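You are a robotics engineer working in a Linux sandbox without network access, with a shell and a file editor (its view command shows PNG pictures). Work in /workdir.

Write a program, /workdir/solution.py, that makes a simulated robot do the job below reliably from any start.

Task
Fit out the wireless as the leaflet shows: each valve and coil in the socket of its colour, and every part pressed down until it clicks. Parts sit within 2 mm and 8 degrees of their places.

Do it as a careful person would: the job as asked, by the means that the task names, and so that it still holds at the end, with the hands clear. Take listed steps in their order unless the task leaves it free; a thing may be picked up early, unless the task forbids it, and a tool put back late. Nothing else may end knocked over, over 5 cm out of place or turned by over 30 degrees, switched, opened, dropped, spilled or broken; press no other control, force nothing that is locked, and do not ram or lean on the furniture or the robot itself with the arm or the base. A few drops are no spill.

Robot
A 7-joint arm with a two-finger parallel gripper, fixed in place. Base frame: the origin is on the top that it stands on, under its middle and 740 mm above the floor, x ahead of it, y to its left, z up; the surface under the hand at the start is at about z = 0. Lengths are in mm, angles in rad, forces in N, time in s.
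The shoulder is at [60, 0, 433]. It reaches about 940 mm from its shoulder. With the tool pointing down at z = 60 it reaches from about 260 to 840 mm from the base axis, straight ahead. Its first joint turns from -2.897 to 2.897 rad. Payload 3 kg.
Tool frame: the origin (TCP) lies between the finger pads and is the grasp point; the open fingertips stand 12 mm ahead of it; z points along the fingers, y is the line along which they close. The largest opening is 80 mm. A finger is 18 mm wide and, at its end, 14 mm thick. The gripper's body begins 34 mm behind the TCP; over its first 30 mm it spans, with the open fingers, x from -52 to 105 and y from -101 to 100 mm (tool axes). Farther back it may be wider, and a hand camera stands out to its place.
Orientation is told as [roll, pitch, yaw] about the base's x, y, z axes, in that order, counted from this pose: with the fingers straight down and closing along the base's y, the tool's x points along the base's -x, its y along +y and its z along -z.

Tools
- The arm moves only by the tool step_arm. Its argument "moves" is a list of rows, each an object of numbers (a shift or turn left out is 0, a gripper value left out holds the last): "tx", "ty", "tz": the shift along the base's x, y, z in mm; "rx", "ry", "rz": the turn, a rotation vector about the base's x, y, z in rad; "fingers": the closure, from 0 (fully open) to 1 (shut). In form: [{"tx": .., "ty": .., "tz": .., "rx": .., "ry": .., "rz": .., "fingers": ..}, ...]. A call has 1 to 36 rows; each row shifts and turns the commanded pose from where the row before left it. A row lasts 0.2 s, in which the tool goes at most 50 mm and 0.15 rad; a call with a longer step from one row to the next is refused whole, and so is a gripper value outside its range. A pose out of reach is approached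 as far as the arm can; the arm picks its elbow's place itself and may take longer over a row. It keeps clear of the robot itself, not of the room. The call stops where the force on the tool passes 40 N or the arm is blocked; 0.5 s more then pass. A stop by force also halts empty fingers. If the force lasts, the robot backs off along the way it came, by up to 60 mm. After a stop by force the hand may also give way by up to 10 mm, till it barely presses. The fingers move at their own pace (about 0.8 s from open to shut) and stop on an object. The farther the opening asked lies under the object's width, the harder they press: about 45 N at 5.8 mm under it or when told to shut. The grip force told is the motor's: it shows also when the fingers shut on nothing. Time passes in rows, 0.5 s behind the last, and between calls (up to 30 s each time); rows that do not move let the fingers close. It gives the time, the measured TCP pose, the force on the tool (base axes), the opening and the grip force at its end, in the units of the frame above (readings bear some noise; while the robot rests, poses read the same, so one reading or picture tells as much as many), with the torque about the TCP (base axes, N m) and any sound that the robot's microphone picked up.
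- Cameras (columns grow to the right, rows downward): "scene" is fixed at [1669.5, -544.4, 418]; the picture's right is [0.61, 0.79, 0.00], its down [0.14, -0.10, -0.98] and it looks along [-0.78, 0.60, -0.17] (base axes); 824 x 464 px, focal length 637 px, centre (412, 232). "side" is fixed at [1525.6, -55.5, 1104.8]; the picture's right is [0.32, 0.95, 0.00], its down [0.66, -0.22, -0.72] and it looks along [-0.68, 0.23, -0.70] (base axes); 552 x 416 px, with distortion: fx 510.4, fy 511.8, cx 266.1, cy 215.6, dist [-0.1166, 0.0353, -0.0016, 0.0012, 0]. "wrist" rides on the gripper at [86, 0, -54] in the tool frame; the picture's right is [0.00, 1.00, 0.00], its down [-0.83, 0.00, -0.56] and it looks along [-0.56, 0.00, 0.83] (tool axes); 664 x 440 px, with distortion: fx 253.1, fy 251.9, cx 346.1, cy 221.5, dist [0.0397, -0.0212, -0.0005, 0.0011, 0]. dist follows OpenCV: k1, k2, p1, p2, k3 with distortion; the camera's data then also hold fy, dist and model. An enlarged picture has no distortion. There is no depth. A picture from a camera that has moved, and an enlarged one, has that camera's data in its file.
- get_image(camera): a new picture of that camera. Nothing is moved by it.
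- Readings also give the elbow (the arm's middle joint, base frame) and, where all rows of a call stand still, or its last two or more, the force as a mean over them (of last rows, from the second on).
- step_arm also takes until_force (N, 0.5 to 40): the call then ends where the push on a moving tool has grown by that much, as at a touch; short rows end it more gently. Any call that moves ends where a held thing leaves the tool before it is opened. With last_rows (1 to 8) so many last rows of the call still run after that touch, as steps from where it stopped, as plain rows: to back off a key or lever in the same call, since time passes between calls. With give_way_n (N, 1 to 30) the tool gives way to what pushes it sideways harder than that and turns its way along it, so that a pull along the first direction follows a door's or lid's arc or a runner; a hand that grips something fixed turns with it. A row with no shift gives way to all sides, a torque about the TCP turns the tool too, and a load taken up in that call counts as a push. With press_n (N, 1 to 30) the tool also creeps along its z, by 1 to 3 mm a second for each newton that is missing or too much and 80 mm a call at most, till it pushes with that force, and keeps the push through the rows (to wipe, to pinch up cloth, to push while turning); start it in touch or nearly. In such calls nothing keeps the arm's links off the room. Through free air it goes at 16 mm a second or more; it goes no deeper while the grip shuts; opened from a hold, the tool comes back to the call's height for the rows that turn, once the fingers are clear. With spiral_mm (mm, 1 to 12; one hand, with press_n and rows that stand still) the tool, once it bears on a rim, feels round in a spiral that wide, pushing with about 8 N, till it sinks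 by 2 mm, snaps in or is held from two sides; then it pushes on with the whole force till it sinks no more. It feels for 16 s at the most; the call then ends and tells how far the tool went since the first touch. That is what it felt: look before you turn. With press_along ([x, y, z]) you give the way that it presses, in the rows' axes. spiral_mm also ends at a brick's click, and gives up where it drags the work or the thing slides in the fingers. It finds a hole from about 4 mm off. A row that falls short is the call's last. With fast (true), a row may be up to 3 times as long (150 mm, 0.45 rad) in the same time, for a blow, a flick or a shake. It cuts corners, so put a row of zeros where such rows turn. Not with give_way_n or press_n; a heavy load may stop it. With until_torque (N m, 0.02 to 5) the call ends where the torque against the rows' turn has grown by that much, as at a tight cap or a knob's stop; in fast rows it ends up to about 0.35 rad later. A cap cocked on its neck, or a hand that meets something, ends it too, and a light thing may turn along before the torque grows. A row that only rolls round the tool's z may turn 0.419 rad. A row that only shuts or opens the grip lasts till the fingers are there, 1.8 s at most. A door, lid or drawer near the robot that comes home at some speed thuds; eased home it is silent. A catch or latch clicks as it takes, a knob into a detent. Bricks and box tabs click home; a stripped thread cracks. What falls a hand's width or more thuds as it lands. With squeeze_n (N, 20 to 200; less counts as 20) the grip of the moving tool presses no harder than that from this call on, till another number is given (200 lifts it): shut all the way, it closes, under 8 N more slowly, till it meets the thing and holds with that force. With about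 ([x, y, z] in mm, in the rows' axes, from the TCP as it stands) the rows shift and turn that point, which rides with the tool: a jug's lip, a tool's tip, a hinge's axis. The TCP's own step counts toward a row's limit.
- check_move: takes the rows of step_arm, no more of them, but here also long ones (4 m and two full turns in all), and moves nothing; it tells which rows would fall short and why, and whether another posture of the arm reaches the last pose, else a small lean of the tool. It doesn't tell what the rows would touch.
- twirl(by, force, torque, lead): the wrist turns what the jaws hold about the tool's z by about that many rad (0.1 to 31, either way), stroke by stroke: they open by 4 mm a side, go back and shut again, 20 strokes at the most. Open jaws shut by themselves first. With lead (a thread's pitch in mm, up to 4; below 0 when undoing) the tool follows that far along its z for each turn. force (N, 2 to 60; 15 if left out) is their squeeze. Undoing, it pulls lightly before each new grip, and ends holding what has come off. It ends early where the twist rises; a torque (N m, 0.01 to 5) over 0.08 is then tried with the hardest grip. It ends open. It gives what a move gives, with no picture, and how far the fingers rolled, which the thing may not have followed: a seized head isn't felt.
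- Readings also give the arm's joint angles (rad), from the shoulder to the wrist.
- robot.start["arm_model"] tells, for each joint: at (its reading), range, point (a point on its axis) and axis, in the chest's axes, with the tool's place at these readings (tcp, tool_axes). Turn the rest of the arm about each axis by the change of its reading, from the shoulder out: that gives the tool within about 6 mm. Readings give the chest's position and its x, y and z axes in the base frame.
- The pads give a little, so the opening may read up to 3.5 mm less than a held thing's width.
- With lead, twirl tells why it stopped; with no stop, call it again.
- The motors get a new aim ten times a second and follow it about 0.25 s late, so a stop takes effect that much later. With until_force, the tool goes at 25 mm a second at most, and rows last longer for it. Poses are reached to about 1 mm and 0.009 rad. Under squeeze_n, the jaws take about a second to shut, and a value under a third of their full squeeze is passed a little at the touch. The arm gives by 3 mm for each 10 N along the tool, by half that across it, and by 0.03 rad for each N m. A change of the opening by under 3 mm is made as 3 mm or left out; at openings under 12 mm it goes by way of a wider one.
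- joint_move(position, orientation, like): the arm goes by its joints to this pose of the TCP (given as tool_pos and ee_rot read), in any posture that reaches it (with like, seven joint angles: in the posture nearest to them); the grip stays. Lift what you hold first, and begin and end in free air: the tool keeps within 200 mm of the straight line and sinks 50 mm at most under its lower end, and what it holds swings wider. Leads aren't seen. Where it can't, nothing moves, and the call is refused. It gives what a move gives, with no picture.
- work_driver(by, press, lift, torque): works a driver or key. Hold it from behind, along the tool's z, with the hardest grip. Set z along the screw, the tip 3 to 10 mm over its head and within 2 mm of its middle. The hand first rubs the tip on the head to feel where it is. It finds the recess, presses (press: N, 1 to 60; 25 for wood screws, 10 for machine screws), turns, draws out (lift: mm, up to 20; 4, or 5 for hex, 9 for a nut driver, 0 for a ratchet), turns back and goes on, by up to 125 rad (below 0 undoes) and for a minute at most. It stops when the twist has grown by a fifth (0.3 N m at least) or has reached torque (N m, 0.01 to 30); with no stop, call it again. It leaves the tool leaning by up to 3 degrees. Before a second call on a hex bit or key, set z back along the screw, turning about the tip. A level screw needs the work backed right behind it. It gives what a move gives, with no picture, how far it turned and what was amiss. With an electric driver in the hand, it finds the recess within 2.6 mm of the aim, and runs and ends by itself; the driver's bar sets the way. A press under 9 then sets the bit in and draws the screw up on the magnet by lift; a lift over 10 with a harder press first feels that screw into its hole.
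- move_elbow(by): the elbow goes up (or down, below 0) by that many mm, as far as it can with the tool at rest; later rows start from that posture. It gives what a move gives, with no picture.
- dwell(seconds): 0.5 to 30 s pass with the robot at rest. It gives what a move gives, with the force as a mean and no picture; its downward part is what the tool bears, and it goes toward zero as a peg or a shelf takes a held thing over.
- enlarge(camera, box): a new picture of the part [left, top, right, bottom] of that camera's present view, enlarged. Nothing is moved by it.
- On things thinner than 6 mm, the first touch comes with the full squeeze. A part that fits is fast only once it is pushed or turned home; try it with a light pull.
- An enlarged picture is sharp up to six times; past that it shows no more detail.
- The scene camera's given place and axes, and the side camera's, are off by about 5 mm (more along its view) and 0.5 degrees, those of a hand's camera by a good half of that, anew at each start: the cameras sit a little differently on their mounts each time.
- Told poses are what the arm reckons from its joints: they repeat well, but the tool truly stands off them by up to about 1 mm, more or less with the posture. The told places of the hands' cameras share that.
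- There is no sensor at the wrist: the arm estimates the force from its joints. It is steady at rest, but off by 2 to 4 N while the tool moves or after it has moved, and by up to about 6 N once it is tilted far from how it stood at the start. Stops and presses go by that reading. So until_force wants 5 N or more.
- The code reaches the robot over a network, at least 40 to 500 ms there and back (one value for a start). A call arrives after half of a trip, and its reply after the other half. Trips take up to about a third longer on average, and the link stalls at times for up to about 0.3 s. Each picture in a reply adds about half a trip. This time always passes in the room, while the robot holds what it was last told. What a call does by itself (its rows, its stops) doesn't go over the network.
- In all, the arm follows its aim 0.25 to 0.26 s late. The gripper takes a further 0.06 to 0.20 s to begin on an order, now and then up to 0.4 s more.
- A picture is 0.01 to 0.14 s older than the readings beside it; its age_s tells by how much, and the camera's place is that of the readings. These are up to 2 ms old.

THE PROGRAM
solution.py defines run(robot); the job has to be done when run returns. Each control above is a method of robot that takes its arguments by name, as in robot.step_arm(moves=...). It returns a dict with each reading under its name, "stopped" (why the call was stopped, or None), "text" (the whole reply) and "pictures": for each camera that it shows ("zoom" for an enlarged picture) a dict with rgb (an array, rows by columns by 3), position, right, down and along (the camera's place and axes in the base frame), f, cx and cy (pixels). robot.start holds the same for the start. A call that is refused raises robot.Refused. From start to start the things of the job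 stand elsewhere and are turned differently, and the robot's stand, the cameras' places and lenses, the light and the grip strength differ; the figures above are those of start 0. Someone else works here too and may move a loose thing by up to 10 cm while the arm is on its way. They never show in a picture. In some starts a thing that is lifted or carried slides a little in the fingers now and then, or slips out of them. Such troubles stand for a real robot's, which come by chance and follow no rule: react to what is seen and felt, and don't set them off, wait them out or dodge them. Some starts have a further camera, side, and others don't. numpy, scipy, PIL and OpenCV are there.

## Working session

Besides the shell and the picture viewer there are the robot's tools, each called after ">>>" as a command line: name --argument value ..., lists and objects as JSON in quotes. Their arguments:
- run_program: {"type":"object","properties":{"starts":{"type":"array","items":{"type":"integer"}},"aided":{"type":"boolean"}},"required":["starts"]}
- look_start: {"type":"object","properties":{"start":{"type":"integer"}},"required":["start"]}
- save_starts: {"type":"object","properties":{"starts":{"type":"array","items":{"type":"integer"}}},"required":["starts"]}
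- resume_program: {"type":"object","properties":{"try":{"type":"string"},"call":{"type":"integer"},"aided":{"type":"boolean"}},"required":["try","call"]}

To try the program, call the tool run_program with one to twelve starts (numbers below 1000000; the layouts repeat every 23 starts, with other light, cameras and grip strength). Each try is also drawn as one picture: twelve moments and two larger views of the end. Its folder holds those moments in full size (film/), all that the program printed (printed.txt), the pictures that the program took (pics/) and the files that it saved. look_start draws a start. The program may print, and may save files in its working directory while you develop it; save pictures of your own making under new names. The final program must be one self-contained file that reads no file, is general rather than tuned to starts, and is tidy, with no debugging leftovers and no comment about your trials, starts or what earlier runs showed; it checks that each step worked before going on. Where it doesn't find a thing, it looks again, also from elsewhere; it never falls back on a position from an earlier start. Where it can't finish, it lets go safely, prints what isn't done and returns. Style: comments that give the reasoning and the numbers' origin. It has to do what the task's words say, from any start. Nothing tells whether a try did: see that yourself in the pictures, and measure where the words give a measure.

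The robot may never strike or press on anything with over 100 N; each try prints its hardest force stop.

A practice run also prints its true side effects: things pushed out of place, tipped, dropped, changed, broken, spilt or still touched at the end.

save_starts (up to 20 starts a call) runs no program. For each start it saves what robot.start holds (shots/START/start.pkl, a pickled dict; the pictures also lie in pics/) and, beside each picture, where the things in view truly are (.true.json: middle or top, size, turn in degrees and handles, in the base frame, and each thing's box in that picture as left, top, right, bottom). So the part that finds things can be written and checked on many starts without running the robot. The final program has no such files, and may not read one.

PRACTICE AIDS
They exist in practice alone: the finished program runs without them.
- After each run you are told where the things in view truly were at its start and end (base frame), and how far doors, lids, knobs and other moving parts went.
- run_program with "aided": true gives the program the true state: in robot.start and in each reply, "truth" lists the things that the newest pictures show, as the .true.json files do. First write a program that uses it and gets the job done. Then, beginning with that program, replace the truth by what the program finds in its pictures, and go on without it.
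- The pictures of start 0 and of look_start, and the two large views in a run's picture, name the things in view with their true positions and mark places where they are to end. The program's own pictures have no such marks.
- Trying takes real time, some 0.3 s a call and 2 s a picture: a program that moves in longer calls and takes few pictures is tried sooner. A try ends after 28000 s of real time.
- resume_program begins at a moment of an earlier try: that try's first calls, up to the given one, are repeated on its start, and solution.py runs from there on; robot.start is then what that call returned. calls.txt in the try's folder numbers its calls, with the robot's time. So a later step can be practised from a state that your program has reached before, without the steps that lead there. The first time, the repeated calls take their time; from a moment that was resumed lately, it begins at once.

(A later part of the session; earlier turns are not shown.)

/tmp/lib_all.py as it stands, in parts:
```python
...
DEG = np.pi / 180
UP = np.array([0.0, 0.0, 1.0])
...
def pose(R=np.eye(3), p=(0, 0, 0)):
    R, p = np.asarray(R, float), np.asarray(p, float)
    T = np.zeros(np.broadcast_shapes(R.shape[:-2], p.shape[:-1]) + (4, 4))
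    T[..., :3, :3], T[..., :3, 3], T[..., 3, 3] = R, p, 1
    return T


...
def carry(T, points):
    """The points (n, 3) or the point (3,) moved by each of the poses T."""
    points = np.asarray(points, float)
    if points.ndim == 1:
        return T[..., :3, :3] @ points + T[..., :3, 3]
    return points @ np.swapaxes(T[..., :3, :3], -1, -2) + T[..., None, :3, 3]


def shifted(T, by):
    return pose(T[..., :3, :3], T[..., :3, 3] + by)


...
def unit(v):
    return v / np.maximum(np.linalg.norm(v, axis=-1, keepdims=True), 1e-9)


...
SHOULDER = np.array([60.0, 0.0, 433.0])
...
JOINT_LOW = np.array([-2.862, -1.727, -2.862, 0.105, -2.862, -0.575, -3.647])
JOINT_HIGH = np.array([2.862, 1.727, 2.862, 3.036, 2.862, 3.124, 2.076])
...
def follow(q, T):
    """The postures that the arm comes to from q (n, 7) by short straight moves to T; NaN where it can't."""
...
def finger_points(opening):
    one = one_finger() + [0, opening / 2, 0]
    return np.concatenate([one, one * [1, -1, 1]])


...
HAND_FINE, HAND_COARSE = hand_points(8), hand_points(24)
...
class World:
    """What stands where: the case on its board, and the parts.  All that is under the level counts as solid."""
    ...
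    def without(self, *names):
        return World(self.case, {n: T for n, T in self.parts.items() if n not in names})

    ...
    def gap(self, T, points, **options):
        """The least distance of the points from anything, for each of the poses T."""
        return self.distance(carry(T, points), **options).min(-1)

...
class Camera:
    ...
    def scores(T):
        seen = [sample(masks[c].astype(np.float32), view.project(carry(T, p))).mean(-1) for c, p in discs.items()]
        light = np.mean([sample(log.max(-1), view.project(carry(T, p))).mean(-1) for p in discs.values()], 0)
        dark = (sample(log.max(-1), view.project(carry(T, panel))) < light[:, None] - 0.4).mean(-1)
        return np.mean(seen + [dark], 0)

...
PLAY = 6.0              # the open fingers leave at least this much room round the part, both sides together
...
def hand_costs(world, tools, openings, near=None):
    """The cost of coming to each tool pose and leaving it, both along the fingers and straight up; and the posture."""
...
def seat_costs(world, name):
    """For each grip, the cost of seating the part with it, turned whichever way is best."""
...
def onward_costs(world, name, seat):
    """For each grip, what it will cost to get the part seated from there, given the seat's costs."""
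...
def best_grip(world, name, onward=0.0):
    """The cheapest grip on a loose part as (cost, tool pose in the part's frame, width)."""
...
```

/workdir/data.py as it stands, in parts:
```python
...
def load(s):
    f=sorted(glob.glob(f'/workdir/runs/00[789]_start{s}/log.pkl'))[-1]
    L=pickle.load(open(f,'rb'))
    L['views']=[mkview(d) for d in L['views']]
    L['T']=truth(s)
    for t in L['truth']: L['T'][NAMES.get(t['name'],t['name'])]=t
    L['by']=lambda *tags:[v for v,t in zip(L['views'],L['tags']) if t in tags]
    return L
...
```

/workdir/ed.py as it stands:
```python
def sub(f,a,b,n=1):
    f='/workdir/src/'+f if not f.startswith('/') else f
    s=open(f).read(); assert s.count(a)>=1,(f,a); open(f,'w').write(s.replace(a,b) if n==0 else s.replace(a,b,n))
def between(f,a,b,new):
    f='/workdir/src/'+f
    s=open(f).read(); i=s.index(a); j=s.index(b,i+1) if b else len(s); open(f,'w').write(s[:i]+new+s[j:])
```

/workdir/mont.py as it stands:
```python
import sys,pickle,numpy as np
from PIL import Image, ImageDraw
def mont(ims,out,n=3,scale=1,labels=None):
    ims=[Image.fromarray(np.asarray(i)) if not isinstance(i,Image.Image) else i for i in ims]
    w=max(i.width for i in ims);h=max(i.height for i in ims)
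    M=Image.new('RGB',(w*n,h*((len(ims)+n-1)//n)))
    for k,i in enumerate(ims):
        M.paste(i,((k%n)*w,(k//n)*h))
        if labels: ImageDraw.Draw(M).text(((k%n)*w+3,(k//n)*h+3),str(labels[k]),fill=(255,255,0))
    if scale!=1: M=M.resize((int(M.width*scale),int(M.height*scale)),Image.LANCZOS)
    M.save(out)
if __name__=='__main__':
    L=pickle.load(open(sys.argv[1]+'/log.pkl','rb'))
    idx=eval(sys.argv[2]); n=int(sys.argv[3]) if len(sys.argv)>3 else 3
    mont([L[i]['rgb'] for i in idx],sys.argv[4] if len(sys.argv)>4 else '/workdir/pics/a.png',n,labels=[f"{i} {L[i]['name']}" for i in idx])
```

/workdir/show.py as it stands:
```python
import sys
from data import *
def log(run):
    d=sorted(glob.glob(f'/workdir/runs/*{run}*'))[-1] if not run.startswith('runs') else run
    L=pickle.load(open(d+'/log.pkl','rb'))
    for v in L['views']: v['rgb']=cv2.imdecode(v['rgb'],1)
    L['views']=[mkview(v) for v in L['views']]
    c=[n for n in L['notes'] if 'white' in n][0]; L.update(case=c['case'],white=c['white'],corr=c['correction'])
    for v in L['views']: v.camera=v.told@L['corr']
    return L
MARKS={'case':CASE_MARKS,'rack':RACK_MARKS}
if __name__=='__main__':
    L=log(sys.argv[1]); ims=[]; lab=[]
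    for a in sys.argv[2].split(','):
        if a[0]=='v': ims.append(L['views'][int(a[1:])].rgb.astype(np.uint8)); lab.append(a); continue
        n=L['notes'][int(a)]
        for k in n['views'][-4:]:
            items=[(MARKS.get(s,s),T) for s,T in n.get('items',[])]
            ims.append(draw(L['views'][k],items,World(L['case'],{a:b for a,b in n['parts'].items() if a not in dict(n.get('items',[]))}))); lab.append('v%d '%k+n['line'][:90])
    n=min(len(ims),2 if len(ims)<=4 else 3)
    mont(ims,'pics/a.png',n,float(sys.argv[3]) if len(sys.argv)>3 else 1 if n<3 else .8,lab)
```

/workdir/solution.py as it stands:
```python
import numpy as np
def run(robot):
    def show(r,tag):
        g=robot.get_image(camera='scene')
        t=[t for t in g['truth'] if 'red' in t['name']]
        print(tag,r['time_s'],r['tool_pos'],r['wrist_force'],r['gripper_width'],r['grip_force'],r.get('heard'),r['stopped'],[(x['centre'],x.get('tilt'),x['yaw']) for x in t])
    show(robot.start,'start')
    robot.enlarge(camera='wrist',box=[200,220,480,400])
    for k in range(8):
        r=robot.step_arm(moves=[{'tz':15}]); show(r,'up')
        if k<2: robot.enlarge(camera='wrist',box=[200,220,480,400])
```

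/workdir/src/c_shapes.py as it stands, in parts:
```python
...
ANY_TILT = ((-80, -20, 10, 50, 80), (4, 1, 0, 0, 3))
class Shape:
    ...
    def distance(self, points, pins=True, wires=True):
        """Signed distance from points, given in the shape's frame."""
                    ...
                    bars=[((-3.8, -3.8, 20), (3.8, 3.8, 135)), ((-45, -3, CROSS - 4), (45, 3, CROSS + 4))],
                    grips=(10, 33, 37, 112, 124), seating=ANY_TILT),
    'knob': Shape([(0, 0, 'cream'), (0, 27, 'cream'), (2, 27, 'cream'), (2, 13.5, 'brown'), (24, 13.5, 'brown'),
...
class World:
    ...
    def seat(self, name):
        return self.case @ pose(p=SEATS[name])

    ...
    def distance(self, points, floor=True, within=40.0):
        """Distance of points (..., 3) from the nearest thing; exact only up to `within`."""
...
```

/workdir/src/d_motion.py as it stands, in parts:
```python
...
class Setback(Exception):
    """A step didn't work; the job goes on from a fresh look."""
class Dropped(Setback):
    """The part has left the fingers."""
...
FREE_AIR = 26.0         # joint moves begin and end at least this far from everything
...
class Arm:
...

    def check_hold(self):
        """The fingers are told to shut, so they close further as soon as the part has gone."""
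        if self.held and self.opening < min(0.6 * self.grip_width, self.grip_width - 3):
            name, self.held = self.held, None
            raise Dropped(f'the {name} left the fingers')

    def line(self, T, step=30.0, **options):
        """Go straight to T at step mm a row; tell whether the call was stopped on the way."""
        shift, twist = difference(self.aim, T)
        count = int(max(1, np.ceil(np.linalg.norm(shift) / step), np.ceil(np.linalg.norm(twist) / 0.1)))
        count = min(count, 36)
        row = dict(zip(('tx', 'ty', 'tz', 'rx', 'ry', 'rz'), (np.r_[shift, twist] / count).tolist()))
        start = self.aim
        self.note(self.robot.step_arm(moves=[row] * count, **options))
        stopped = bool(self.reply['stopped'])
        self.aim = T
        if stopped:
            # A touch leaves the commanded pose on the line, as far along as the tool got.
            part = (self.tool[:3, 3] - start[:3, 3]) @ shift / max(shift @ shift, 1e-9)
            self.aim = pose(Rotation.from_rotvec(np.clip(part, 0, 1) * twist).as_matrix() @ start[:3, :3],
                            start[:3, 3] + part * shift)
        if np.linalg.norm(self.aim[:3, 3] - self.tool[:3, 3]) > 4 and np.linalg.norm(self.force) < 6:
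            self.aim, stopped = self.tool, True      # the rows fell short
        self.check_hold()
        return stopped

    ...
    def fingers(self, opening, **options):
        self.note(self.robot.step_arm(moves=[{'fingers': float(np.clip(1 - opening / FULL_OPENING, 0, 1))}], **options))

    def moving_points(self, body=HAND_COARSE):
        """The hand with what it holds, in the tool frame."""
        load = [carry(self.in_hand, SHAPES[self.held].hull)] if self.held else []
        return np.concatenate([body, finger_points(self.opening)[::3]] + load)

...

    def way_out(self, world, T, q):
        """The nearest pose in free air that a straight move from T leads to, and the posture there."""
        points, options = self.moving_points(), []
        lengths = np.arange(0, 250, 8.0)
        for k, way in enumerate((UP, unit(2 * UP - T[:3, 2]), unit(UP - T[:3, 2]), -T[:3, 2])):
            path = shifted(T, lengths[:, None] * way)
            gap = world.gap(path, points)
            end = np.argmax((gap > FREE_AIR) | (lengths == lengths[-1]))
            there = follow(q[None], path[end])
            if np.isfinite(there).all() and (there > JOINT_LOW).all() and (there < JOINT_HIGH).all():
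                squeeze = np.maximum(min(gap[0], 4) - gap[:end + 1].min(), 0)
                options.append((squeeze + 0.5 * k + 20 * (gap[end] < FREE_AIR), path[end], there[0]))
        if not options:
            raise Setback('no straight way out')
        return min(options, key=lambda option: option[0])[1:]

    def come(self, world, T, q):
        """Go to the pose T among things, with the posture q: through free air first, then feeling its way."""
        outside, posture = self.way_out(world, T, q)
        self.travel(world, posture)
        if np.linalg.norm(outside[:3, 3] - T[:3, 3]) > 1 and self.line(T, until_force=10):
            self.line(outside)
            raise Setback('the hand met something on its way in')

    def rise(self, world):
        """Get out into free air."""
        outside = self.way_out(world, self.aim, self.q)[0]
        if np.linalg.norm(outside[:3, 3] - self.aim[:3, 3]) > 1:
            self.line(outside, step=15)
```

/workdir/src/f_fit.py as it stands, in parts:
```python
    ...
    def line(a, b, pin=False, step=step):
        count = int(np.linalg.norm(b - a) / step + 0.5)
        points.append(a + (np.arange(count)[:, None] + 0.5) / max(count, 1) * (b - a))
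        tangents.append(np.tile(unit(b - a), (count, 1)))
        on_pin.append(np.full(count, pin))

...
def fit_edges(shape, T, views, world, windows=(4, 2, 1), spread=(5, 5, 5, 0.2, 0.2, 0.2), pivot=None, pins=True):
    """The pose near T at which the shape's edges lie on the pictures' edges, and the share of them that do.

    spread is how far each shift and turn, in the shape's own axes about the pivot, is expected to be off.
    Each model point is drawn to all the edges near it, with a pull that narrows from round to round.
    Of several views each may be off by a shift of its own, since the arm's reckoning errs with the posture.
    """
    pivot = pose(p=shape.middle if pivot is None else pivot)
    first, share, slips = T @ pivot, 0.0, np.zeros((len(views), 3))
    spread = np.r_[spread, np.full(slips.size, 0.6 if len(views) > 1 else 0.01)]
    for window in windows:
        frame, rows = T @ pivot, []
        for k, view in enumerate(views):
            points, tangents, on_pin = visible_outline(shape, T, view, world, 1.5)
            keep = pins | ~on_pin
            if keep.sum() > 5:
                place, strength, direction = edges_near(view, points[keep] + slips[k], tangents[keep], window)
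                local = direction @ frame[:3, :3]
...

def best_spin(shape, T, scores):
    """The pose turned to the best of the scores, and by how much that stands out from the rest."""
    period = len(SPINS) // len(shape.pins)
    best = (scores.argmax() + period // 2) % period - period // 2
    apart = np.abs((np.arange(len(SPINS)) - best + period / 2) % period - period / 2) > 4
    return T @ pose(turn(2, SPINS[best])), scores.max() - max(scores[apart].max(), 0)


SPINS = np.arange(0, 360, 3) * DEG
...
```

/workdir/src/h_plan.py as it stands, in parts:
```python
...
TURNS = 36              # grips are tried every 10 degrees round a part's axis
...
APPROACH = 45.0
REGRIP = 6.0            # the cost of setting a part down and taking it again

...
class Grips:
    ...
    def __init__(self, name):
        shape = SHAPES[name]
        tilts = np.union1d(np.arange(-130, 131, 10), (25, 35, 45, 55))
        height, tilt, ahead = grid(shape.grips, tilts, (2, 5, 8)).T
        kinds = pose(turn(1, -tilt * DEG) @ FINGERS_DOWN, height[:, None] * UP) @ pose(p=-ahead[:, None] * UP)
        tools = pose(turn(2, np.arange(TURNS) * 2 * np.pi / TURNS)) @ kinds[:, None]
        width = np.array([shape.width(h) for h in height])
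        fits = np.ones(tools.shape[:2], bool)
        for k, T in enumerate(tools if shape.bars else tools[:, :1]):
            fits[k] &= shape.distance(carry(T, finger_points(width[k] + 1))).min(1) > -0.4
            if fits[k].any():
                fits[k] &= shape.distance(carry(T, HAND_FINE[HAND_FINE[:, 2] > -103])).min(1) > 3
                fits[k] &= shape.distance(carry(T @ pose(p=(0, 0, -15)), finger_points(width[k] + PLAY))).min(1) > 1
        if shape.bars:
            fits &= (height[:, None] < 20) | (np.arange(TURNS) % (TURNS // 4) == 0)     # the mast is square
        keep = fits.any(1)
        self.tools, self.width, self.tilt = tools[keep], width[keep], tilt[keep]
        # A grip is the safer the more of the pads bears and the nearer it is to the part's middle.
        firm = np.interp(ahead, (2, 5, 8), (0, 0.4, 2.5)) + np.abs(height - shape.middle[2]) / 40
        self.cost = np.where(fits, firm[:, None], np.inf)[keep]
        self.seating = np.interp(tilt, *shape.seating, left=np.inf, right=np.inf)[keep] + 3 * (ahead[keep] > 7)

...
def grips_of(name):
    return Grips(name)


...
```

View /workdir/pics/a.png

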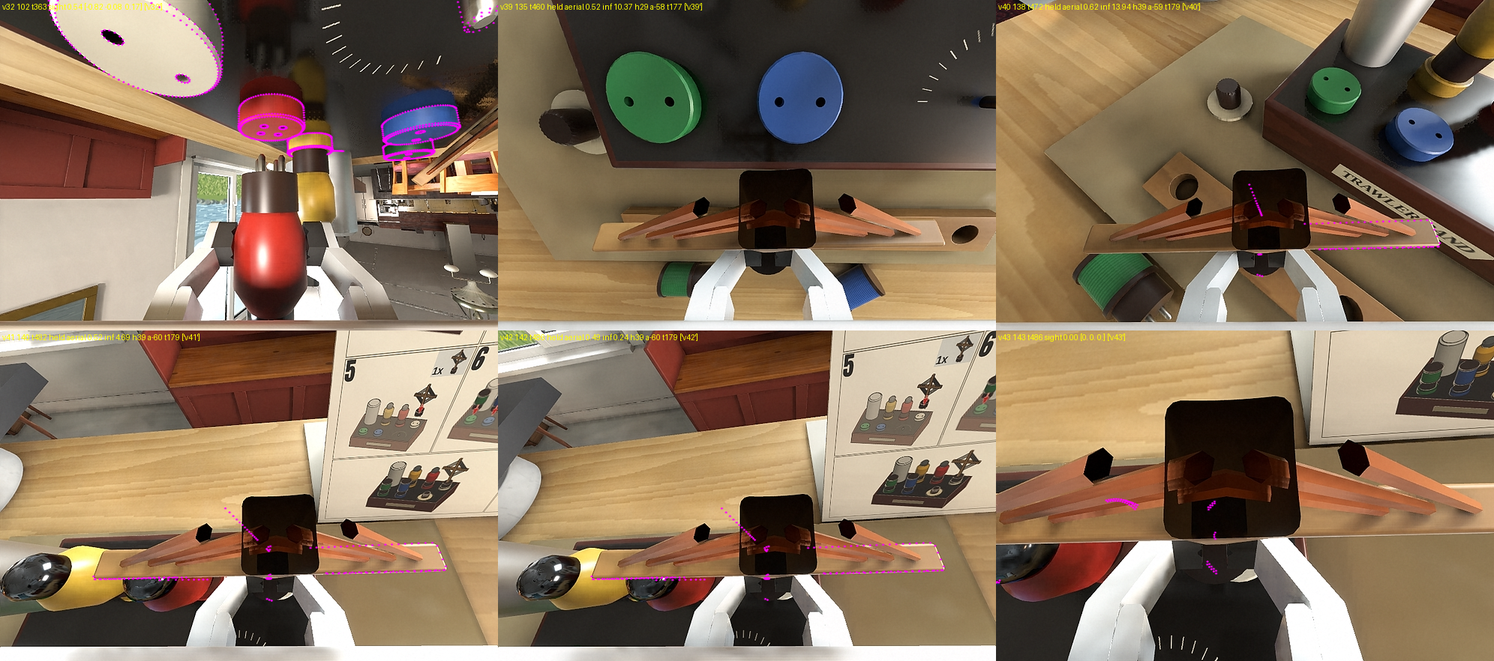

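```bash
cd /workdir; grep -l spiral *.py runs/*/solution.py; grep -n spiral e*.py | head; python show.py 012_start2 145,158,169,184,67,87 0.75
```

```text
(no output)
```

View /workdir/pics/a.png

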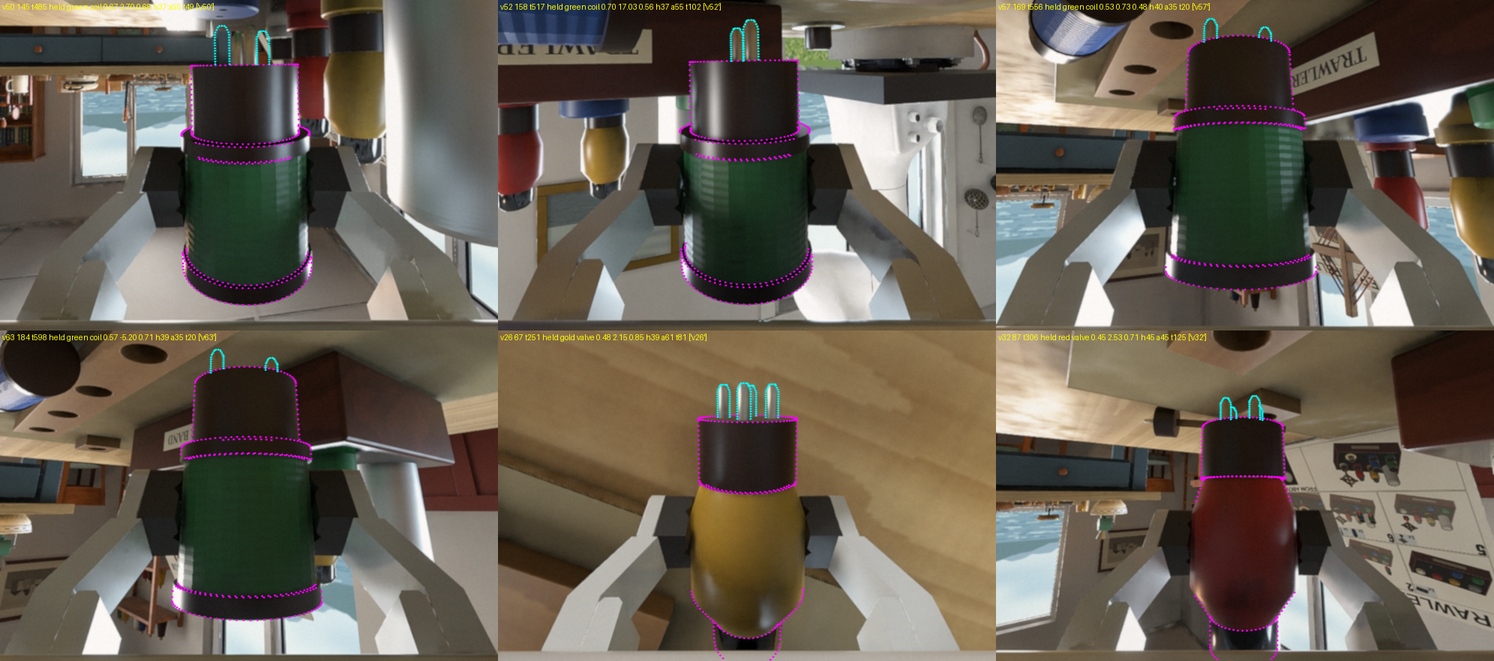

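```bash
cd /workdir; cat data.py | head -60; cat > t18.py <<'E'
from show import *
L=log('012_start2'); n=L['notes'][284]
W=World(L['case'],n['parts']); name='knob'
onward=onward_costs(W.without(name),name,seat_costs(W,name))
cost,grip,width=best_grip(W,name,onward); T=W.parts[name]; print(cost,T[:3,3],(T@grip).round(2))
openings=np.minimum(width+np.array([PLAY,10,14,20]),80)
costs,q=hand_costs(W.without(name),np.tile(T@grip,(4,1,1)),openings,n['q']); print(costs,q)
before=T@grip@pose(p=-45*UP); qb=follow(q[:1],before); print(qb)
pts=np.concatenate([HAND_COARSE,finger_points(40)])
for h in range(0,250,30): print(h,W.gap(shifted(before,h*UP),pts),follow(qb,shifted(before,h*UP)))
E
python t18.py
```

```text
import glob,pickle,json,numpy as np
src=''.join(open(f).read() for f in sorted(glob.glob('/workdir/src/[a-z]_*.py')))
open('/tmp/lib_all.py','w').write(src)
exec(compile(src,'/tmp/lib_all.py','exec'))
from mont import mont
NAMES={'grey radio valve':'grey valve','gold radio valve':'gold valve','red radio valve':'red valve','green tuning coil':'green coil','blue tuning coil':'blue coil','frame aerial':'aerial','screening can':'can','tuning knob':'knob','wireless case':'case','beige work board':'board','wireless leaflet':'leaflet'}
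def mkview(d):
    v=View.__new__(View); v.__dict__.update(d); v.rgb=np.asarray(v.rgb,np.float32); return v
def truth(s):
    T={}
    for f in glob.glob(f'/workdir/shots/{s%23}/pics/*.true.json'):
        for t in json.load(open(f))['things']: T[NAMES.get(t['name'],t['name'])]=t
    return T
def load(s):
    f=sorted(glob.glob(f'/workdir/runs/00[789]_start{s}/log.pkl'))[-1]
    L=pickle.load(open(f,'rb'))
    L['views']=[mkview(d) for d in L['views']]
    L['T']=truth(s)
    for t in L['truth']: L['T'][NAMES.get(t['name'],t['name'])]=t
    L['by']=lambda *tags:[v for v,t in zip(L['views'],L['tags']) if t in tags]
    return L
def oldview(p,corr=np.eye(4)):
    st=p['state']; tool=pose(Rotation.from_euler('xyz',st['ee_rot']).as_matrix()@FINGERS_DOWN,st['tool_pos'])
    return View(p,inv(tool)@camera_pose(p),corr,st['gripper_width'])
def draw(view,items,world=None,scale=1,box=None):
    im=cv2.resize(view.rgb.clip(0,255).astype(np.uint8),None,fx=scale,fy=scale,interpolation=cv2.INTER_CUBIC)
    far=pose(p=(5000,0,0))
    for shape,T in items:
        shape=SHAPES[shape] if isinstance(shape,str) else shape
        P,_,pin=visible_outline(shape,T,view,world or World(far),1.5)
        for (u,v),k in zip((view.project(P)+.5)*scale-.5,pin):
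            cv2.circle(im,(int(u*16),int(v*16)),12,(0,255,255) if k else (255,0,255),-1,cv2.LINE_AA,4)
    return im
def crop(view,im,p,r,scale=1,size=200):
    uv=(view.project(p)+.5)*scale; rr=r*view.f/np.linalg.norm(p-view.eye)*scale
    M=np.array([[size/2/rr,0,size/2-uv[0]*size/2/rr],[0,size/2/rr,size/2-uv[1]*size/2/rr]])
    return cv2.warpAffine(im,M,(size,size),flags=cv2.INTER_AREA if rr>size/2 else cv2.INTER_LINEAR)
0.9864294193583683 [ 243.99288274 -144.67124835   12.05967461] [[-9.5000e-01 -2.6000e-01  1.7000e-01  2.4364e+02]
 [-2.6000e-01  9.7000e-01  5.0000e-02 -1.4492e+02]
 [-1.8000e-01  1.0000e-02 -9.8000e-01  3.6030e+01]
 [ 0.0000e+00  0.0000e+00  0.0000e+00  1.0000e+00]]
[1.11829729 1.11829729 1.11829729 1.11829729] [[-0.30524609  0.61202554 -0.18789923  2.69181307  2.45241611  0.36332365
  -3.187     ]
 [-0.30524609  0.61202554 -0.18789923  2.69181307  2.45241611  0.36332365
  -3.187     ]
 [-0.30524609  0.61202554 -0.18789923  2.69181307  2.45241611  0.36332365
  -3.187     ]
 [-0.30524609  0.61202554 -0.18789923  2.69181307  2.45241611  0.36332365
  -3.187     ]]
[[-0.35061076  0.42471556 -0.16437914  2.78949008  2.34522061  0.27232118
  -3.11232759]]
0 18.719103 [[-0.35061076  0.42471556 -0.16437914  2.78949008  2.34522061  0.27232118
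  -3.11232759]]
30 18.719103 [[-0.39691943  0.28634789 -0.10293949  2.85243811  2.22889559  0.19601529
  -2.98653426]]
60 18.719103 [[-4.57782141e-01  1.30488057e-01 -1.54175226e-03  2.93931917e+00
   2.00927300e+00  1.34265805e-01 -2.72827326e+00]]
90 18.719103 [[-0.46511484 -0.07018199  0.05006939  3.07895517  1.58416852  0.11899128
  -2.2552628 ]]
120 18.719103 [[-0.62474677 -0.3428519   0.1361163   3.23333079  0.95444598  0.21042232
  -1.69081745]]
150 18.719103 [[-0.81824903 -0.61654299  0.28380898  3.27718846  0.73764445  0.45177487
  -1.50726651]]
180 18.719103 [[nan nan nan nan nan nan nan]]
210 18.719103 [[nan nan nan nan nan nan nan]]
240 18.719103 [[nan nan nan nan nan nan nan]]
```

```bash
cd /workdir; for r in 012_start2; do grep -E "  press |touched|pressed|entering" runs/$r/notes.txt | awk '$1<123 || $1>235' | sed "s/  */ /g" | cut -c1-110; done; cat runs/013_start0/printed.txt | head -20 | cut -c1-300
```

```text
24 t116 entering [-0.16 0.2 13.59] [ 0.03 -0.06 -0.12] 
25 t118 touched [0.58 0.44 3.91] [-2. -1.2 -6. ] 
27 t119 press [0.01 0.02 4. ] [-1.4 0.8 1.6] [] 
28 t120 press [0.11 0.12 3.9 ] [-2.5 1.1 8.6] [] 
29 t121 press [ 0.21 -0.38 3.6 ] [-4.2 0.8 14.8] [] 
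30 t122 press [-0.09 0.12 0.7 ] [-3.5 1.2 11.8] ['snap'] 
31 t122 pressed grey valve True [0.62 0.28 0.7 ] [-1.7 -0.4 -5.6] 
47 t199 entering [ 0.26 0.17 15.18] [ 0.32 -0.02 -0.12] 
48 t200 touched [ 1.14 -0.19 1.06] [ 0.7 -1.9 1.2] 
50 t201 press [ 0.2 -0.22 0.87] [-1. -1.4 6.3] [] 
51 t202 press [0.5 0.28 0.17] [ 0.6 -1.2 13.6] [] 
52 t203 press [-0.3 0.28 -0.53] [-1.4 -0.3 17.4] ['snap'] 
53 t204 press [-1.1 0.18 -0.13] [-2. 0.4 17. ] ['snap'] 
54 t205 press [-1.1 0.18 -0.13] [-3.6 0.8 18. ] ['snap'] 
55 t206 press [-1. 0.18 -0.33] [-8.3 1.3 19.1] ['snap'] 
56 t207 press [-0.9 0.18 -0.33] [-10.9 0.7 19.6] ['snap'] 
57 t208 press [-0.8 0.08 -0.33] [-14.4 0.9 21.8] ['snap'] 
58 t209 press [-0.3 -0.02 -0.93] [-17.2 1.1 20.7] ['snap'] 
59 t210 pressed can True [ 0.88 -0.05 -1.22] [-0.2 -2.1 1.5] 
71 t268 entering [-0.3 0.22 13.33] [-0.21 -0.16 -0.35] 
72 t269 touched [ 0.62 -0.3 2.73] [-2.3 -1.8 -9.5] 
74 t270 press [-0.04 -0.3 2.71] [-2.8 -2.4 -1.9] [] 
75 t271 press [-0.14 0.6 2.61] [-3.2 -3.1 6.4] [] 
76 t272 press [ 0.06 -0.1 0.71] [-4.3 -2.7 9.9] ['snap'] 
77 t273 pressed gold valve True [ 0.45 -0.27 0.7 ] [-2.3 -2.7 -4.7] 
91 t317 entering [-0.1 0.29 13.26] [ 0.29 -0.07 0.02] 
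92 t318 touched [0.5 0.38 3.35] [ 2.9 -2.5 -7.1] 
94 t319 press [-0.08 -0.06 3.36] [ 2.7 -0.1 1.4] [] 
95 t320 press [ 0.12 -0.16 3.36] [-0.5 -0.2 8.4] [] 
96 t321 press [ 0.32 -0.26 3.46] [-1.9 0.5 14.5] [] 
97 t322 press [ 0.32 -0.56 2.86] [-0.8 1. 18.5] [] 
98 t323 press [-0.08 -0.26 0.26] [-0.3 -1. 16.4] ['snap'] 
99 t324 pressed red valve True [ 0.93 -0.23 0.14] [ 2.8 -1.6 -2.7] 
110 t380 entering [-0.39 -0.13 13.09] [-0.12 0.2 0.18] 
111 t382 touched [ 0.26 -0.07 0.99] [-1. -2. 1.1] 
113 t383 press [-0.08 -0.05 0.8 ] [-0.1 -0.4 5.5] [] 
114 t384 press [0.12 0.05 0.6 ] [-0.5 -1.1 10.9] [] 
115 t385 press [ 0.32 0.65 -0.4 ] [-1.3 -0.2 14.9] ['snap'] 
116 t386 press [ 0.42 0.65 -0.5 ] [-3.5 2.3 21.3] ['snap'] 
117 t387 press [ 0.32 0.55 -0.5 ] [-0.3 3.2 20.7] ['snap'] 
118 t388 press [ 0.32 0.55 -0.5 ] [-0.2 3.1 20.5] ['snap'] 
119 t389 press [ 0.32 0.55 -0.5 ] [-0.4 5.7 21.4] ['snap'] 
120 t390 press [ 0.32 0.45 -0.5 ] [ 2. 6.7 20.6] ['snap'] 
121 t391 press [ 0.32 0.45 -0.5 ] [ 5.1 7.1 19.5] ['snap'] 
122 t392 pressed aerial True [ 0.66 0.37 -0.5 ] [-1.3 -1.5 4.4] 
248 t785 entering [ 0.17 -0.1 12.6 ] [-0.1 -0.06 -0.18] 
249 t786 touched [ 0.57 -0.6 1.5 ] [-1.1 -1.7 1.2] 
251 t787 press [0.14 0.09 1.4 ] [-2.5 -0.9 6.2] [] 
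252 t788 press [ 0.24 -0.11 1.3 ] [-1.9 1.7 12.9] [] 
253 t789 press [0.34 0.39 0.4 ] [-1.9 2.5 21.5] ['snap'] 
254 t790 press [0.34 0.29 0.4 ] [-1.9 2.8 20.3] ['snap'] 
255 t791 press [0.34 0.29 0.3 ] [ 2.3 3.9 19.2] ['snap'] 
256 t792 press [0.34 0.29 0.3 ] [ 3.4 5.8 20.1] ['snap'] 
257 t793 press [0.34 0.19 0.3 ] [ 3.8 6.3 20.2] ['snap'] 
258 t794 pressed green coil True [ 0.9 -0.53 0.3 ] [-1.4 -0.9 4.7] 
270 t855 entering [ 0.22 -0.25 12.9 ] [-0.11 -0. 0.16] 
271 t856 touched [0.62 0.08 1.39] [ 1.4 -3.8 0. ] 
273 t857 press [ 0.31 -0.23 1.2 ] [-0.3 -2.8 4.9] [] 
274 t858 press [ 0.11 -0.23 1.2 ] [-0.4 -3.6 11.7] [] 
275 t859 press [ 0.51 -0.13 1.1 ] [ 1.2 -2.3 17. ] [] 
276 t860 press [ 0.41 -0.23 0.1 ] [-0.4 -2.4 23.1] ['snap'] 
277 t861 press [ 0.41 -0.23 0.1 ] [ 0.6 -3.8 23.6] ['snap'] 
278 t862 press [ 0.41 -0.23 0.1 ] [ 0.7 -3.8 23.7] ['snap'] 
279 t863 press [ 0.41 -0.23 0.1 ] [ 2.9 -4.9 22.9] ['snap'] 
280 t864 press [ 0.31 -0.13 0.1 ] [ 2.6 -5.3 22.8] ['snap'] 
281 t865 pressed blue coil True [ 1.07 -0.09 0.1 ] [-0.4 -2.8 2.8] 
start 392.4 [693.4, 211.6, 57.9] [-0.8, -0.7, 0.0] 36.6 36.9 None None [([693.0, 210.0, 54.0], 90, -178.0)]
up 393.9 [693.0, 211.3, 72.5] [-1.1, -1.6, 0.7] 37.4 0.1 None None [([722.0, 207.0, 29.0], 89, -6.0)]
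up 395.0 [693.6, 211.6, 78.1] [-1.1, -0.9, 0.1] 0.0 34.9 None stopped in row 1: the held thing left the tool; the commanded pose is now the measured one [([768.0, 203.0, 29.0], 90, 174.0)]
up 396.5 [693.2, 211.6, 92.9] [-0.1, -0.4, 0.8] 0.0 34.8 None None [([768.0, 203.0, 29.0], 90, 174.0)]
up 397.8 [693.6, 211.7, 108.2] [-0.9, 0.0, 1.3] 0.0 34.8 None None [([768.0, 203.0, 29.0], 90, 174.0)]
up 399.0 [693.4, 212.1, 122.7] [-1.2, -0.2, -0.2] 0.0 34.8 None None [([768.0, 203.0, 29.0], 90, 174.0)]
up 400.1 [693.8, 211.3, 137.7] [-0.9, -0.5, 0.0] 0.0 34.6 None None [([768.0, 203.0, 29.0], 90, 174.0)]
up 401.3 [693.3, 211.1, 152.3] [-1.2, 0.0, -0.3] 0.0 35.0 None None [([768.0, 203.0, 29.0], 90, 174.0)]
up 402.4 [693.6, 211.8, 167.8] [0.1, -1.3, 0.4] 0.0 35.1 None None [([768.0, 203.0, 29.0], 90, 174.0)]
```

```bash
cd /workdir; python show.py 012_start2 39,41,43,46,106,108 0.75; python - <<'E'
import pickle,numpy as np
G=pickle.load(open('/workdir/gt.pkl','rb'))
print(type(G), list(G.keys())[:3] if isinstance(G,dict) else '', )
for s in sorted(G):
    g=G[s]
    P=g['parts'] if isinstance(g,dict) and 'parts' in g else g[1] if isinstance(g,tuple) else g
    print(s,' '.join('%s:%d'%(n.split()[0][:4],np.degrees(np.arccos(np.clip(T[2,2],-1,1)))) for n,T in P.items() if hasattr(T,'shape') and T.shape==(4,4)))
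E
```

```text
<class 'dict'> [0, 1, 2]
0 grey:90 gold:92 red:89 gree:90 blue:89 can:88 aeri:0 knob:0
1 grey:90 gold:90 red:85 gree:90 blue:97 can:90 aeri:0 knob:0
2 grey:89 gold:84 red:0 gree:88 blue:90 can:90 aeri:85 knob:3
3 grey:94 gold:89 red:89 gree:89 blue:78 can:90 aeri:101 knob:0
4 grey:87 gold:89 red:89 gree:89 blue:97 can:88 aeri:0 knob:0
5 grey:90 gold:90 red:0 gree:76 blue:89 can:90 aeri:98 knob:1
6 grey:90 gold:88 red:90 gree:92 blue:90 can:89 aeri:0 knob:0
7 grey:90 gold:89 red:88 gree:90 blue:89 can:88 aeri:102 knob:0
8 grey:86 gold:91 red:38 gree:74 blue:90 can:90 aeri:87 knob:1
9 grey:90 gold:92 red:87 gree:90 blue:90 can:90 aeri:87 knob:2
10 grey:90 gold:91 red:90 gree:90 blue:89 can:89 aeri:47 knob:0
11 grey:95 gold:98 red:0 gree:89 blue:88 can:89 aeri:0 knob:0
12 grey:82 gold:90 red:0 gree:97 blue:90 can:91 aeri:96 knob:0
13 grey:89 gold:90 red:90 gree:54 blue:89 can:89 aeri:90 knob:2
14 grey:90 gold:87 red:92 gree:90 blue:96 can:89 aeri:80 knob:0
15 grey:89 gold:89 red:90 gree:90 blue:90 can:89 aeri:101 knob:4
16 grey:95 gold:100 red:90 gree:90 blue:88 can:90 aeri:98 knob:0
17 grey:0 gold:90 red:90 gree:89 blue:79 can:90 aeri:102 knob:0
18 grey:91 gold:90 red:90 gree:90 blue:89 can:90 aeri:96 knob:2
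19 grey:88 gold:89 red:90 gree:90 blue:89 can:93 aeri:80 knob:0
20 grey:104 gold:90 red:90 gree:89 blue:89 can:87 aeri:107 knob:0
21 grey:88 gold:98 red:90 gree:92 blue:90 can:89 aeri:80 knob:1
22 grey:93 gold:98 red:88 gree:107 blue:89 can:90 aeri:0 knob:1
```

View /workdir/pics/a.png

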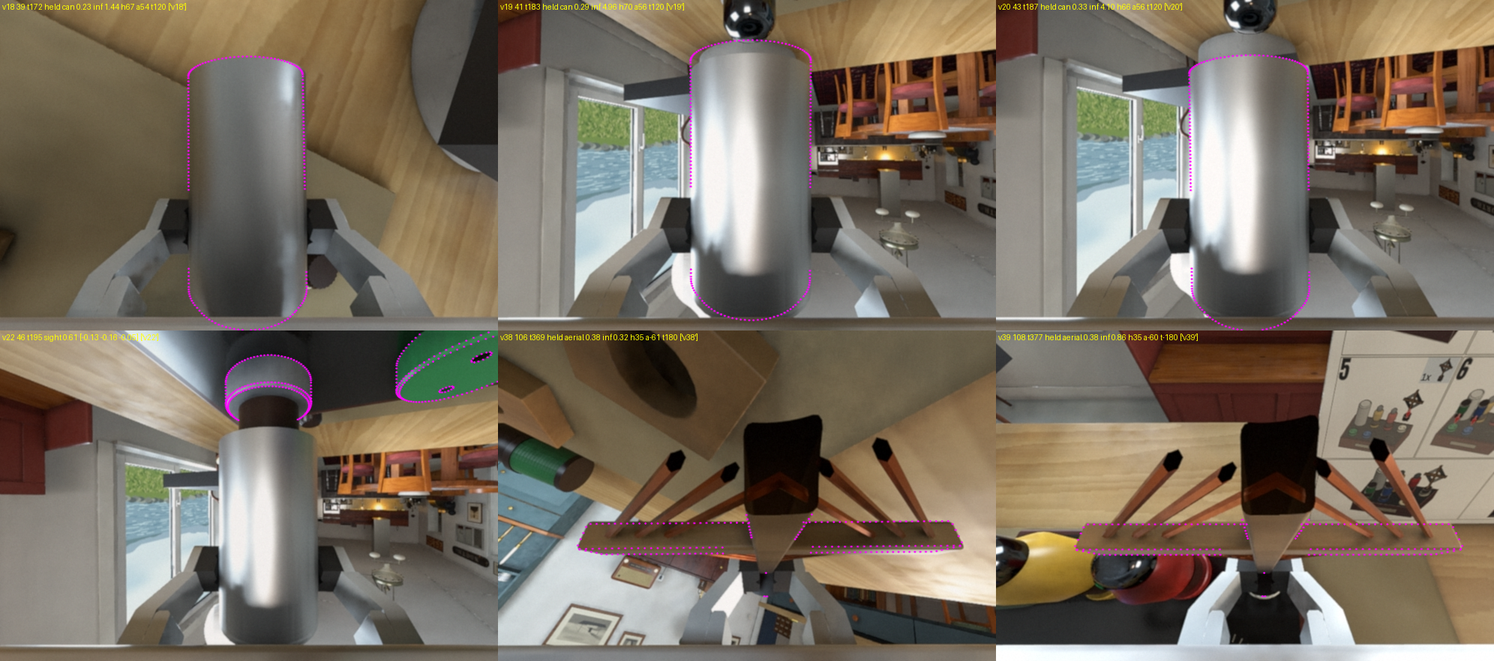

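```bash
cd /workdir; cat > /tmp/e.py <<'E'
from ed import *
# ---- shapes
sub('c_shapes.py',"grips=(10, 33, 37, 112, 124), seating=ANY_TILT),","grips=(10, 33, 37, 112, 124), seating=((-90, -20, 0, 30, 90), (5, 1, 0, 0, 3))),")
# ---- motion
between('d_motion.py','    def check_hold(self):','    def line(self','''    def check_hold(self):
        """The fingers are told to shut, so they close further as soon as the part slides or goes."""
        if self.held and (self.opening < self.grip_width - 2 or self.reply['grip_force'] < 8):
            self.fingers(0)
            self.grip_width = self.opening
            if self.opening < 2.5:
                name, self.held = self.held, None
                raise Dropped(f'the {name} left the fingers')

''')
sub('d_motion.py',"np.ceil(np.linalg.norm(twist) / 0.1)))","np.ceil(np.linalg.norm(twist) / 0.03)))")
between('d_motion.py','    def way_out(self','    def come(self','''    def way_out(self, world, T, q):
        """The nearest pose in free air that a straight move from T leads to, and the posture there."""
        points, options = self.moving_points(), []
        lengths = np.arange(0, 250, 8.0)
        outward = unit((T[:3, 3] - SHOULDER) * [1, 1, 0])
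        for k, way in enumerate((UP, unit(2 * UP - T[:3, 2]), unit(UP - T[:3, 2]), -T[:3, 2], unit(2 * UP + outward))):
            path = shifted(T, lengths[:, None] * way)
            gap = world.gap(path, points)
            there = follow(np.tile(q, (len(path), 1)), path)
            gap[~np.minimum.accumulate(((there > JOINT_LOW) & (there < JOINT_HIGH)).all(1))] = -np.inf
            if np.isfinite(gap[0]):
                # Beside the robot's own column there may be no more room however high the hand goes.
                end = np.argmax(gap > min(FREE_AIR, gap.max() - 1))
                squeeze = np.maximum(min(gap[0], 4) - gap[:end + 1].min(), 0)
                options.append((squeeze + 0.5 * k + 0.3 * max(FREE_AIR - gap[end], 0), path[end], there[end]))
        if not options:
            raise Setback('no straight way out')
        return min(options, key=lambda option: option[0])[1:]

''')
sub('d_motion.py',"self.line(outside, step=15)","self.line(outside, step=10 if self.held else 20)")
# ---- fit
sub('f_fit.py',"    spread = np.r_[spread, np.full(slips.size, 0.6 if len(views) > 1 else 0.01)]","    spread = np.r_[spread, np.full(slips.size, 0.6 if np.ptp([view.eye for view in views], axis=0).max() > 5 else 0.01)]")
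sub('f_fit.py',"Of several views each may be off by a shift of its own, since the arm's reckoning errs with the posture.","Views from different places may each be off by a shift, since the arm's reckoning errs with the posture.")
between('f_fit.py','def best_spin','SPINS = ','''def best_spin(shape, scores):
    """The step of SPINS, counted from the nearest like turn, that scores best, and by how much it leads the rest."""
    period = len(SPINS) // len(shape.pins)
    best = (scores.argmax() + period // 2) % period - period // 2
    apart = np.abs((np.arange(len(SPINS)) - best + period / 2) % period - period / 2) > 4
    return best, scores.max() - scores[apart].max()


''')
# ---- plan
sub('h_plan.py',"""            fits &= (height[:, None] < 20) | (np.arange(TURNS) % (TURNS // 4) == 0)     # the mast is square
""","""            # The mast is square, and among the wires it can be taken only across their plane.
            quarter, rest = np.divmod(np.arange(TURNS), TURNS // 4)
            fits &= (height[:, None] < 20) | (rest == 0) & ((height[:, None] < 40) | (quarter % 2 == 1))
        fits &= shape.distance(carry(tools, WRIST_EYE)) > 25       # the camera shows nothing that is very near
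""")
sub('h_plan.py',"REGRIP = 6.0 ","WRIST_EYE = (86, 0, -54)\nREGRIP = 6.0 ")
E
python /tmp/e.py; cat > t19.py <<'E'
from data import *
import time
G=pickle.load(open('gt.pkl','rb'))
def gs(g):
    z=g[:3,2]; return 'h%.0f a%.0f t%.0f' % (g[2, 3], np.arctan2(-g[2, 0], -z[2]) / DEG, np.arctan2(g[1, 1], g[0, 1]) / DEG)
print(G[0].keys() if isinstance(G[0],dict) else type(G[0]))
for s in sorted(G):
    case,parts=(G[s]['case'],G[s]['parts']) if isinstance(G[s],dict) else G[s][:2]
    W=World(case,parts); P=dict(parts)
    for n in ('grey valve','can','gold valve','red valve'): P[n]=W.seat(n)
    W=World(case,P); name='aerial'; seat=seat_costs(W,name); on=onward_costs(W.without(name),name,seat)
    c,g,w=best_grip(W,name,on); c2,g2,_=best_grip(W,name,seat); gr=grips_of(name); k=np.unravel_index(seat.argmin(),seat.shape)
    print(s,'tilt %.0f'%np.degrees(np.arccos(min(1,P[name][2,2]))),'best %.1f'%c,gs(g),'| direct %.1f'%c2,gs(g2),'| best seat %.1f'%seat.min(),gs(gr.tools[k]))
E
python t19.py
```

```text
dict_keys(['case', 'corr', 'parts'])
0 tilt 0 best 2.2 h129 a20 t180 | direct 2.2 h129 a20 t180 | best seat 0.0 h129 a20 t180
1 tilt 0 best 2.2 h129 a20 t180 | direct 2.2 h129 a20 t180 | best seat 0.0 h129 a20 t180
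2 tilt 85 best 13.6 h42 a55 t-0 | direct inf h9 a-130 t90 | best seat 0.0 h129 a25 t180
3 tilt 101 best 19.9 h35 a110 t-0 | direct inf h9 a-130 t90 | best seat 0.0 h129 a20 t180
4 tilt 0 best 2.2 h129 a20 t180 | direct 2.2 h129 a20 t180 | best seat 0.0 h129 a20 t180
5 tilt 99 best 16.6 h10 a90 t-20 | direct inf h9 a-130 t90 | best seat 0.0 h129 a20 t180
6 tilt 0 best 2.2 h129 a20 t-0 | direct 2.2 h129 a20 t-0 | best seat 0.0 h129 a25 t180
7 tilt 102 best 19.1 h8 a120 t-0 | direct inf h9 a-130 t90 | best seat 0.0 h129 a25 t180
8 tilt 88 best 5.0 h126 a70 t-0 | direct 5.0 h126 a70 t-0 | best seat 0.0 h129 a25 t180
9 tilt 87 best 15.2 h42 a55 t-0 | direct inf h9 a-130 t90 | best seat 0.0 h129 a20 t180
10 tilt 48 best 2.7 h125 a45 t-0 | direct 2.7 h125 a45 t-0 | best seat 0.0 h129 a25 t180
11 tilt 1 best 2.2 h129 a20 t180 | direct 2.2 h129 a20 t180 | best seat 0.0 h129 a20 t180
12 tilt 97 best 15.7 h38 a55 t-0 | direct inf h9 a-130 t90 | best seat 0.0 h129 a20 t180
13 tilt 90 best 21.2 h10 a90 t10 | direct inf h9 a-130 t90 | best seat 0.0 h129 a20 t180
14 tilt 80 best 6.3 h126 a70 t-0 | direct 6.3 h126 a70 t-0 | best seat 0.0 h129 a20 t180
15 tilt 101 best 17.7 h7 a130 t-0 | direct inf h9 a-130 t90 | best seat 0.0 h129 a25 t180
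16 tilt 98 best 13.1 h38 a-80 t180 | direct 14.6 h36 a-70 t180 | best seat 0.0 h129 a25 t180
17 tilt 102 best 16.8 h10 a100 t-10 | direct inf h9 a-130 t90 | best seat 0.0 h129 a20 t180
18 tilt 97 best 9.5 h38 a-80 t180 | direct 9.5 h38 a-80 t180 | best seat 0.0 h129 a20 t180
19 tilt 81 best 7.0 h126 a70 t-0 | direct 7.0 h126 a70 t-0 | best seat 0.0 h129 a20 t180
20 tilt 107 best 16.1 h34 a-80 t180 | direct inf h9 a-130 t90 | best seat 0.0 h129 a25 t180
21 tilt 81 best 5.0 h128 a40 t-0 | direct 5.0 h128 a40 t-0 | best seat 0.0 h129 a20 t180
22 tilt 0 best 2.8 h125 a45 t-0 | direct 2.8 h125 a45 t-0 | best seat 0.0 h129 a20 t180
```

```bash
cd /workdir; sed -i 's/(quarter % 2 == 1))/(quarter % 2 == 0))/' src/h_plan.py; python t19.py
```

```text
dict_keys(['case', 'corr', 'parts'])
0 tilt 0 best 1.3 h114 a-0 t90 | direct 1.3 h114 a-0 t90 | best seat 0.0 h129 a25 t90
1 tilt 0 best 1.3 h114 a-0 t90 | direct 1.3 h114 a-0 t90 | best seat 0.0 h126 a25 t90
2 tilt 85 best 13.6 h42 a55 t-0 | direct inf h9 a-130 t90 | best seat 0.0 h114 a-0 t90
3 tilt 101 best 19.9 h35 a110 t-0 | direct inf h9 a-130 t90 | best seat 0.0 h126 a25 t90
4 tilt 0 best 1.3 h114 a-0 t90 | direct 1.3 h114 a-0 t90 | best seat 0.0 h126 a25 t90
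5 tilt 99 best 16.6 h10 a90 t-20 | direct inf h9 a-130 t90 | best seat 0.0 h129 a25 t90
6 tilt 0 best 1.3 h114 a-0 t90 | direct 1.3 h114 a-0 t90 | best seat 0.0 h129 a10 t90
7 tilt 102 best 19.1 h8 a120 t-0 | direct inf h9 a-130 t90 | best seat 0.0 h114 a30 t90
8 tilt 88 best 19.1 h10 a90 t10 | direct inf h9 a-130 t90 | best seat 0.0 h114 a30 t90
9 tilt 87 best 15.2 h42 a55 t-0 | direct inf h9 a-130 t90 | best seat 0.0 h114 a-0 t90
10 tilt 48 best 7.2 h37 a-80 t180 | direct 7.2 h37 a-80 t180 | best seat 0.0 h114 a10 t90
11 tilt 1 best 1.3 h114 a-0 t90 | direct 1.3 h114 a-0 t90 | best seat 0.0 h129 a10 t90
12 tilt 97 best 15.7 h38 a55 t-0 | direct inf h9 a-130 t90 | best seat 0.0 h114 a-0 t90
13 tilt 90 best 21.2 h10 a90 t10 | direct inf h9 a-130 t90 | best seat 0.0 h114 a30 t90
14 tilt 80 best 12.8 h40 a-70 t180 | direct 13.6 h40 a-70 t180 | best seat 0.0 h114 a-0 t90
15 tilt 101 best 17.7 h7 a130 t-0 | direct inf h9 a-130 t90 | best seat 0.0 h129 a10 t90
16 tilt 98 best 13.1 h38 a-80 t180 | direct 14.6 h36 a-70 t180 | best seat 0.0 h114 a-0 t90
17 tilt 102 best 16.8 h10 a100 t-10 | direct inf h9 a-130 t90 | best seat 0.0 h114 a-0 t90
18 tilt 97 best 9.5 h38 a-80 t180 | direct 9.5 h38 a-80 t180 | best seat 0.0 h114 a30 t90
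19 tilt 81 best 13.8 h42 a55 t-0 | direct 14.7 h36 a-70 t180 | best seat 0.0 h114 a-0 t90
20 tilt 107 best 16.1 h34 a-80 t180 | direct inf h9 a-130 t90 | best seat 0.0 h129 a25 t90
21 tilt 81 best 18.6 h13 a55 t10 | direct inf h9 a-130 t90 | best seat 0.0 h114 a-0 t90
22 tilt 0 best 2.4 h114 a35 t90 | direct 2.4 h114 a35 t90 | best seat 0.0 h114 a-0 t90
```

```bash
cd /workdir; grep -n "quarter" src/h_plan.py | head; grep -n "def best_spin" -A8 src/f_fit.py; grep -n "best_spin\|spin_known" src/*.py | cut -c1-150
```

```text
63:            quarter, rest = np.divmod(np.arange(TURNS), TURNS // 4)
64:            fits &= (height[:, None] < 20) | (rest == 0) & ((height[:, None] < 40) | (quarter % 2 == 0))
249:        quarter, sideways, forward, height = grid(range(4), (-30, -15, 0, 15, 30), (-20, 0, 20), (4, 10)).T
251:                     @ turn(2, quarter * np.pi / 2) @ FINGERS_DOWN, target) @ pose(p=(0, 0, -6))
141:def best_spin(shape, scores):
142-    """The step of SPINS, counted from the nearest like turn, that scores best, and by how much it leads the rest."""
143-    period = len(SPINS) // len(shape.pins)
144-    best = (scores.argmax() + period // 2) % period - period // 2
145-    apart = np.abs((np.arange(len(SPINS)) - best + period / 2) % period - period / 2) > 4
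146-    return best, scores.max() - scores[apart].max()
147-
148-
149-SPINS = np.arange(0, 360, 3) * DEG
src/f_fit.py:141:def best_spin(shape, scores):
src/h_plan.py:190:def best_parking(world, name, in_hand, width, onward, spin_known, shun):
src/h_plan.py:210:            ahead = grips.cost + (onward if spin_known else any_spin(name, onward))
src/i_job.py:35:        self.spin_known = set()       # the parts of which it is known how their pins are turned
src/i_job.py:53:        self.spin_known.discard(name)
src/i_job.py:163:            self.spin_known.discard(name)
src/i_job.py:166:            T, lead = best_spin(SHAPES[name], T, sum(find_spin(SHAPES[name], T, view, others) for view in views))
src/i_job.py:167:            (self.spin_known.add if lead > 2 else self.spin_known.discard)(name)
src/i_job.py:209:            turned, lead = best_spin(shape, T, find_spin(shape, T, view, self.world))
src/i_job.py:211:                self.spin_known.add(name)
src/i_job.py:410:        found = best_parking(future, name, arm.in_hand, arm.grip_width + 1, onward, name in self.spin_known, shun)
src/i_job.py:429:            self.spin_known.discard(name)
src/i_job.py:446:        self.spin_known.discard(name)
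src/i_job.py:463:        costs = onward if name in self.spin_known else any_spin(name, onward)
```

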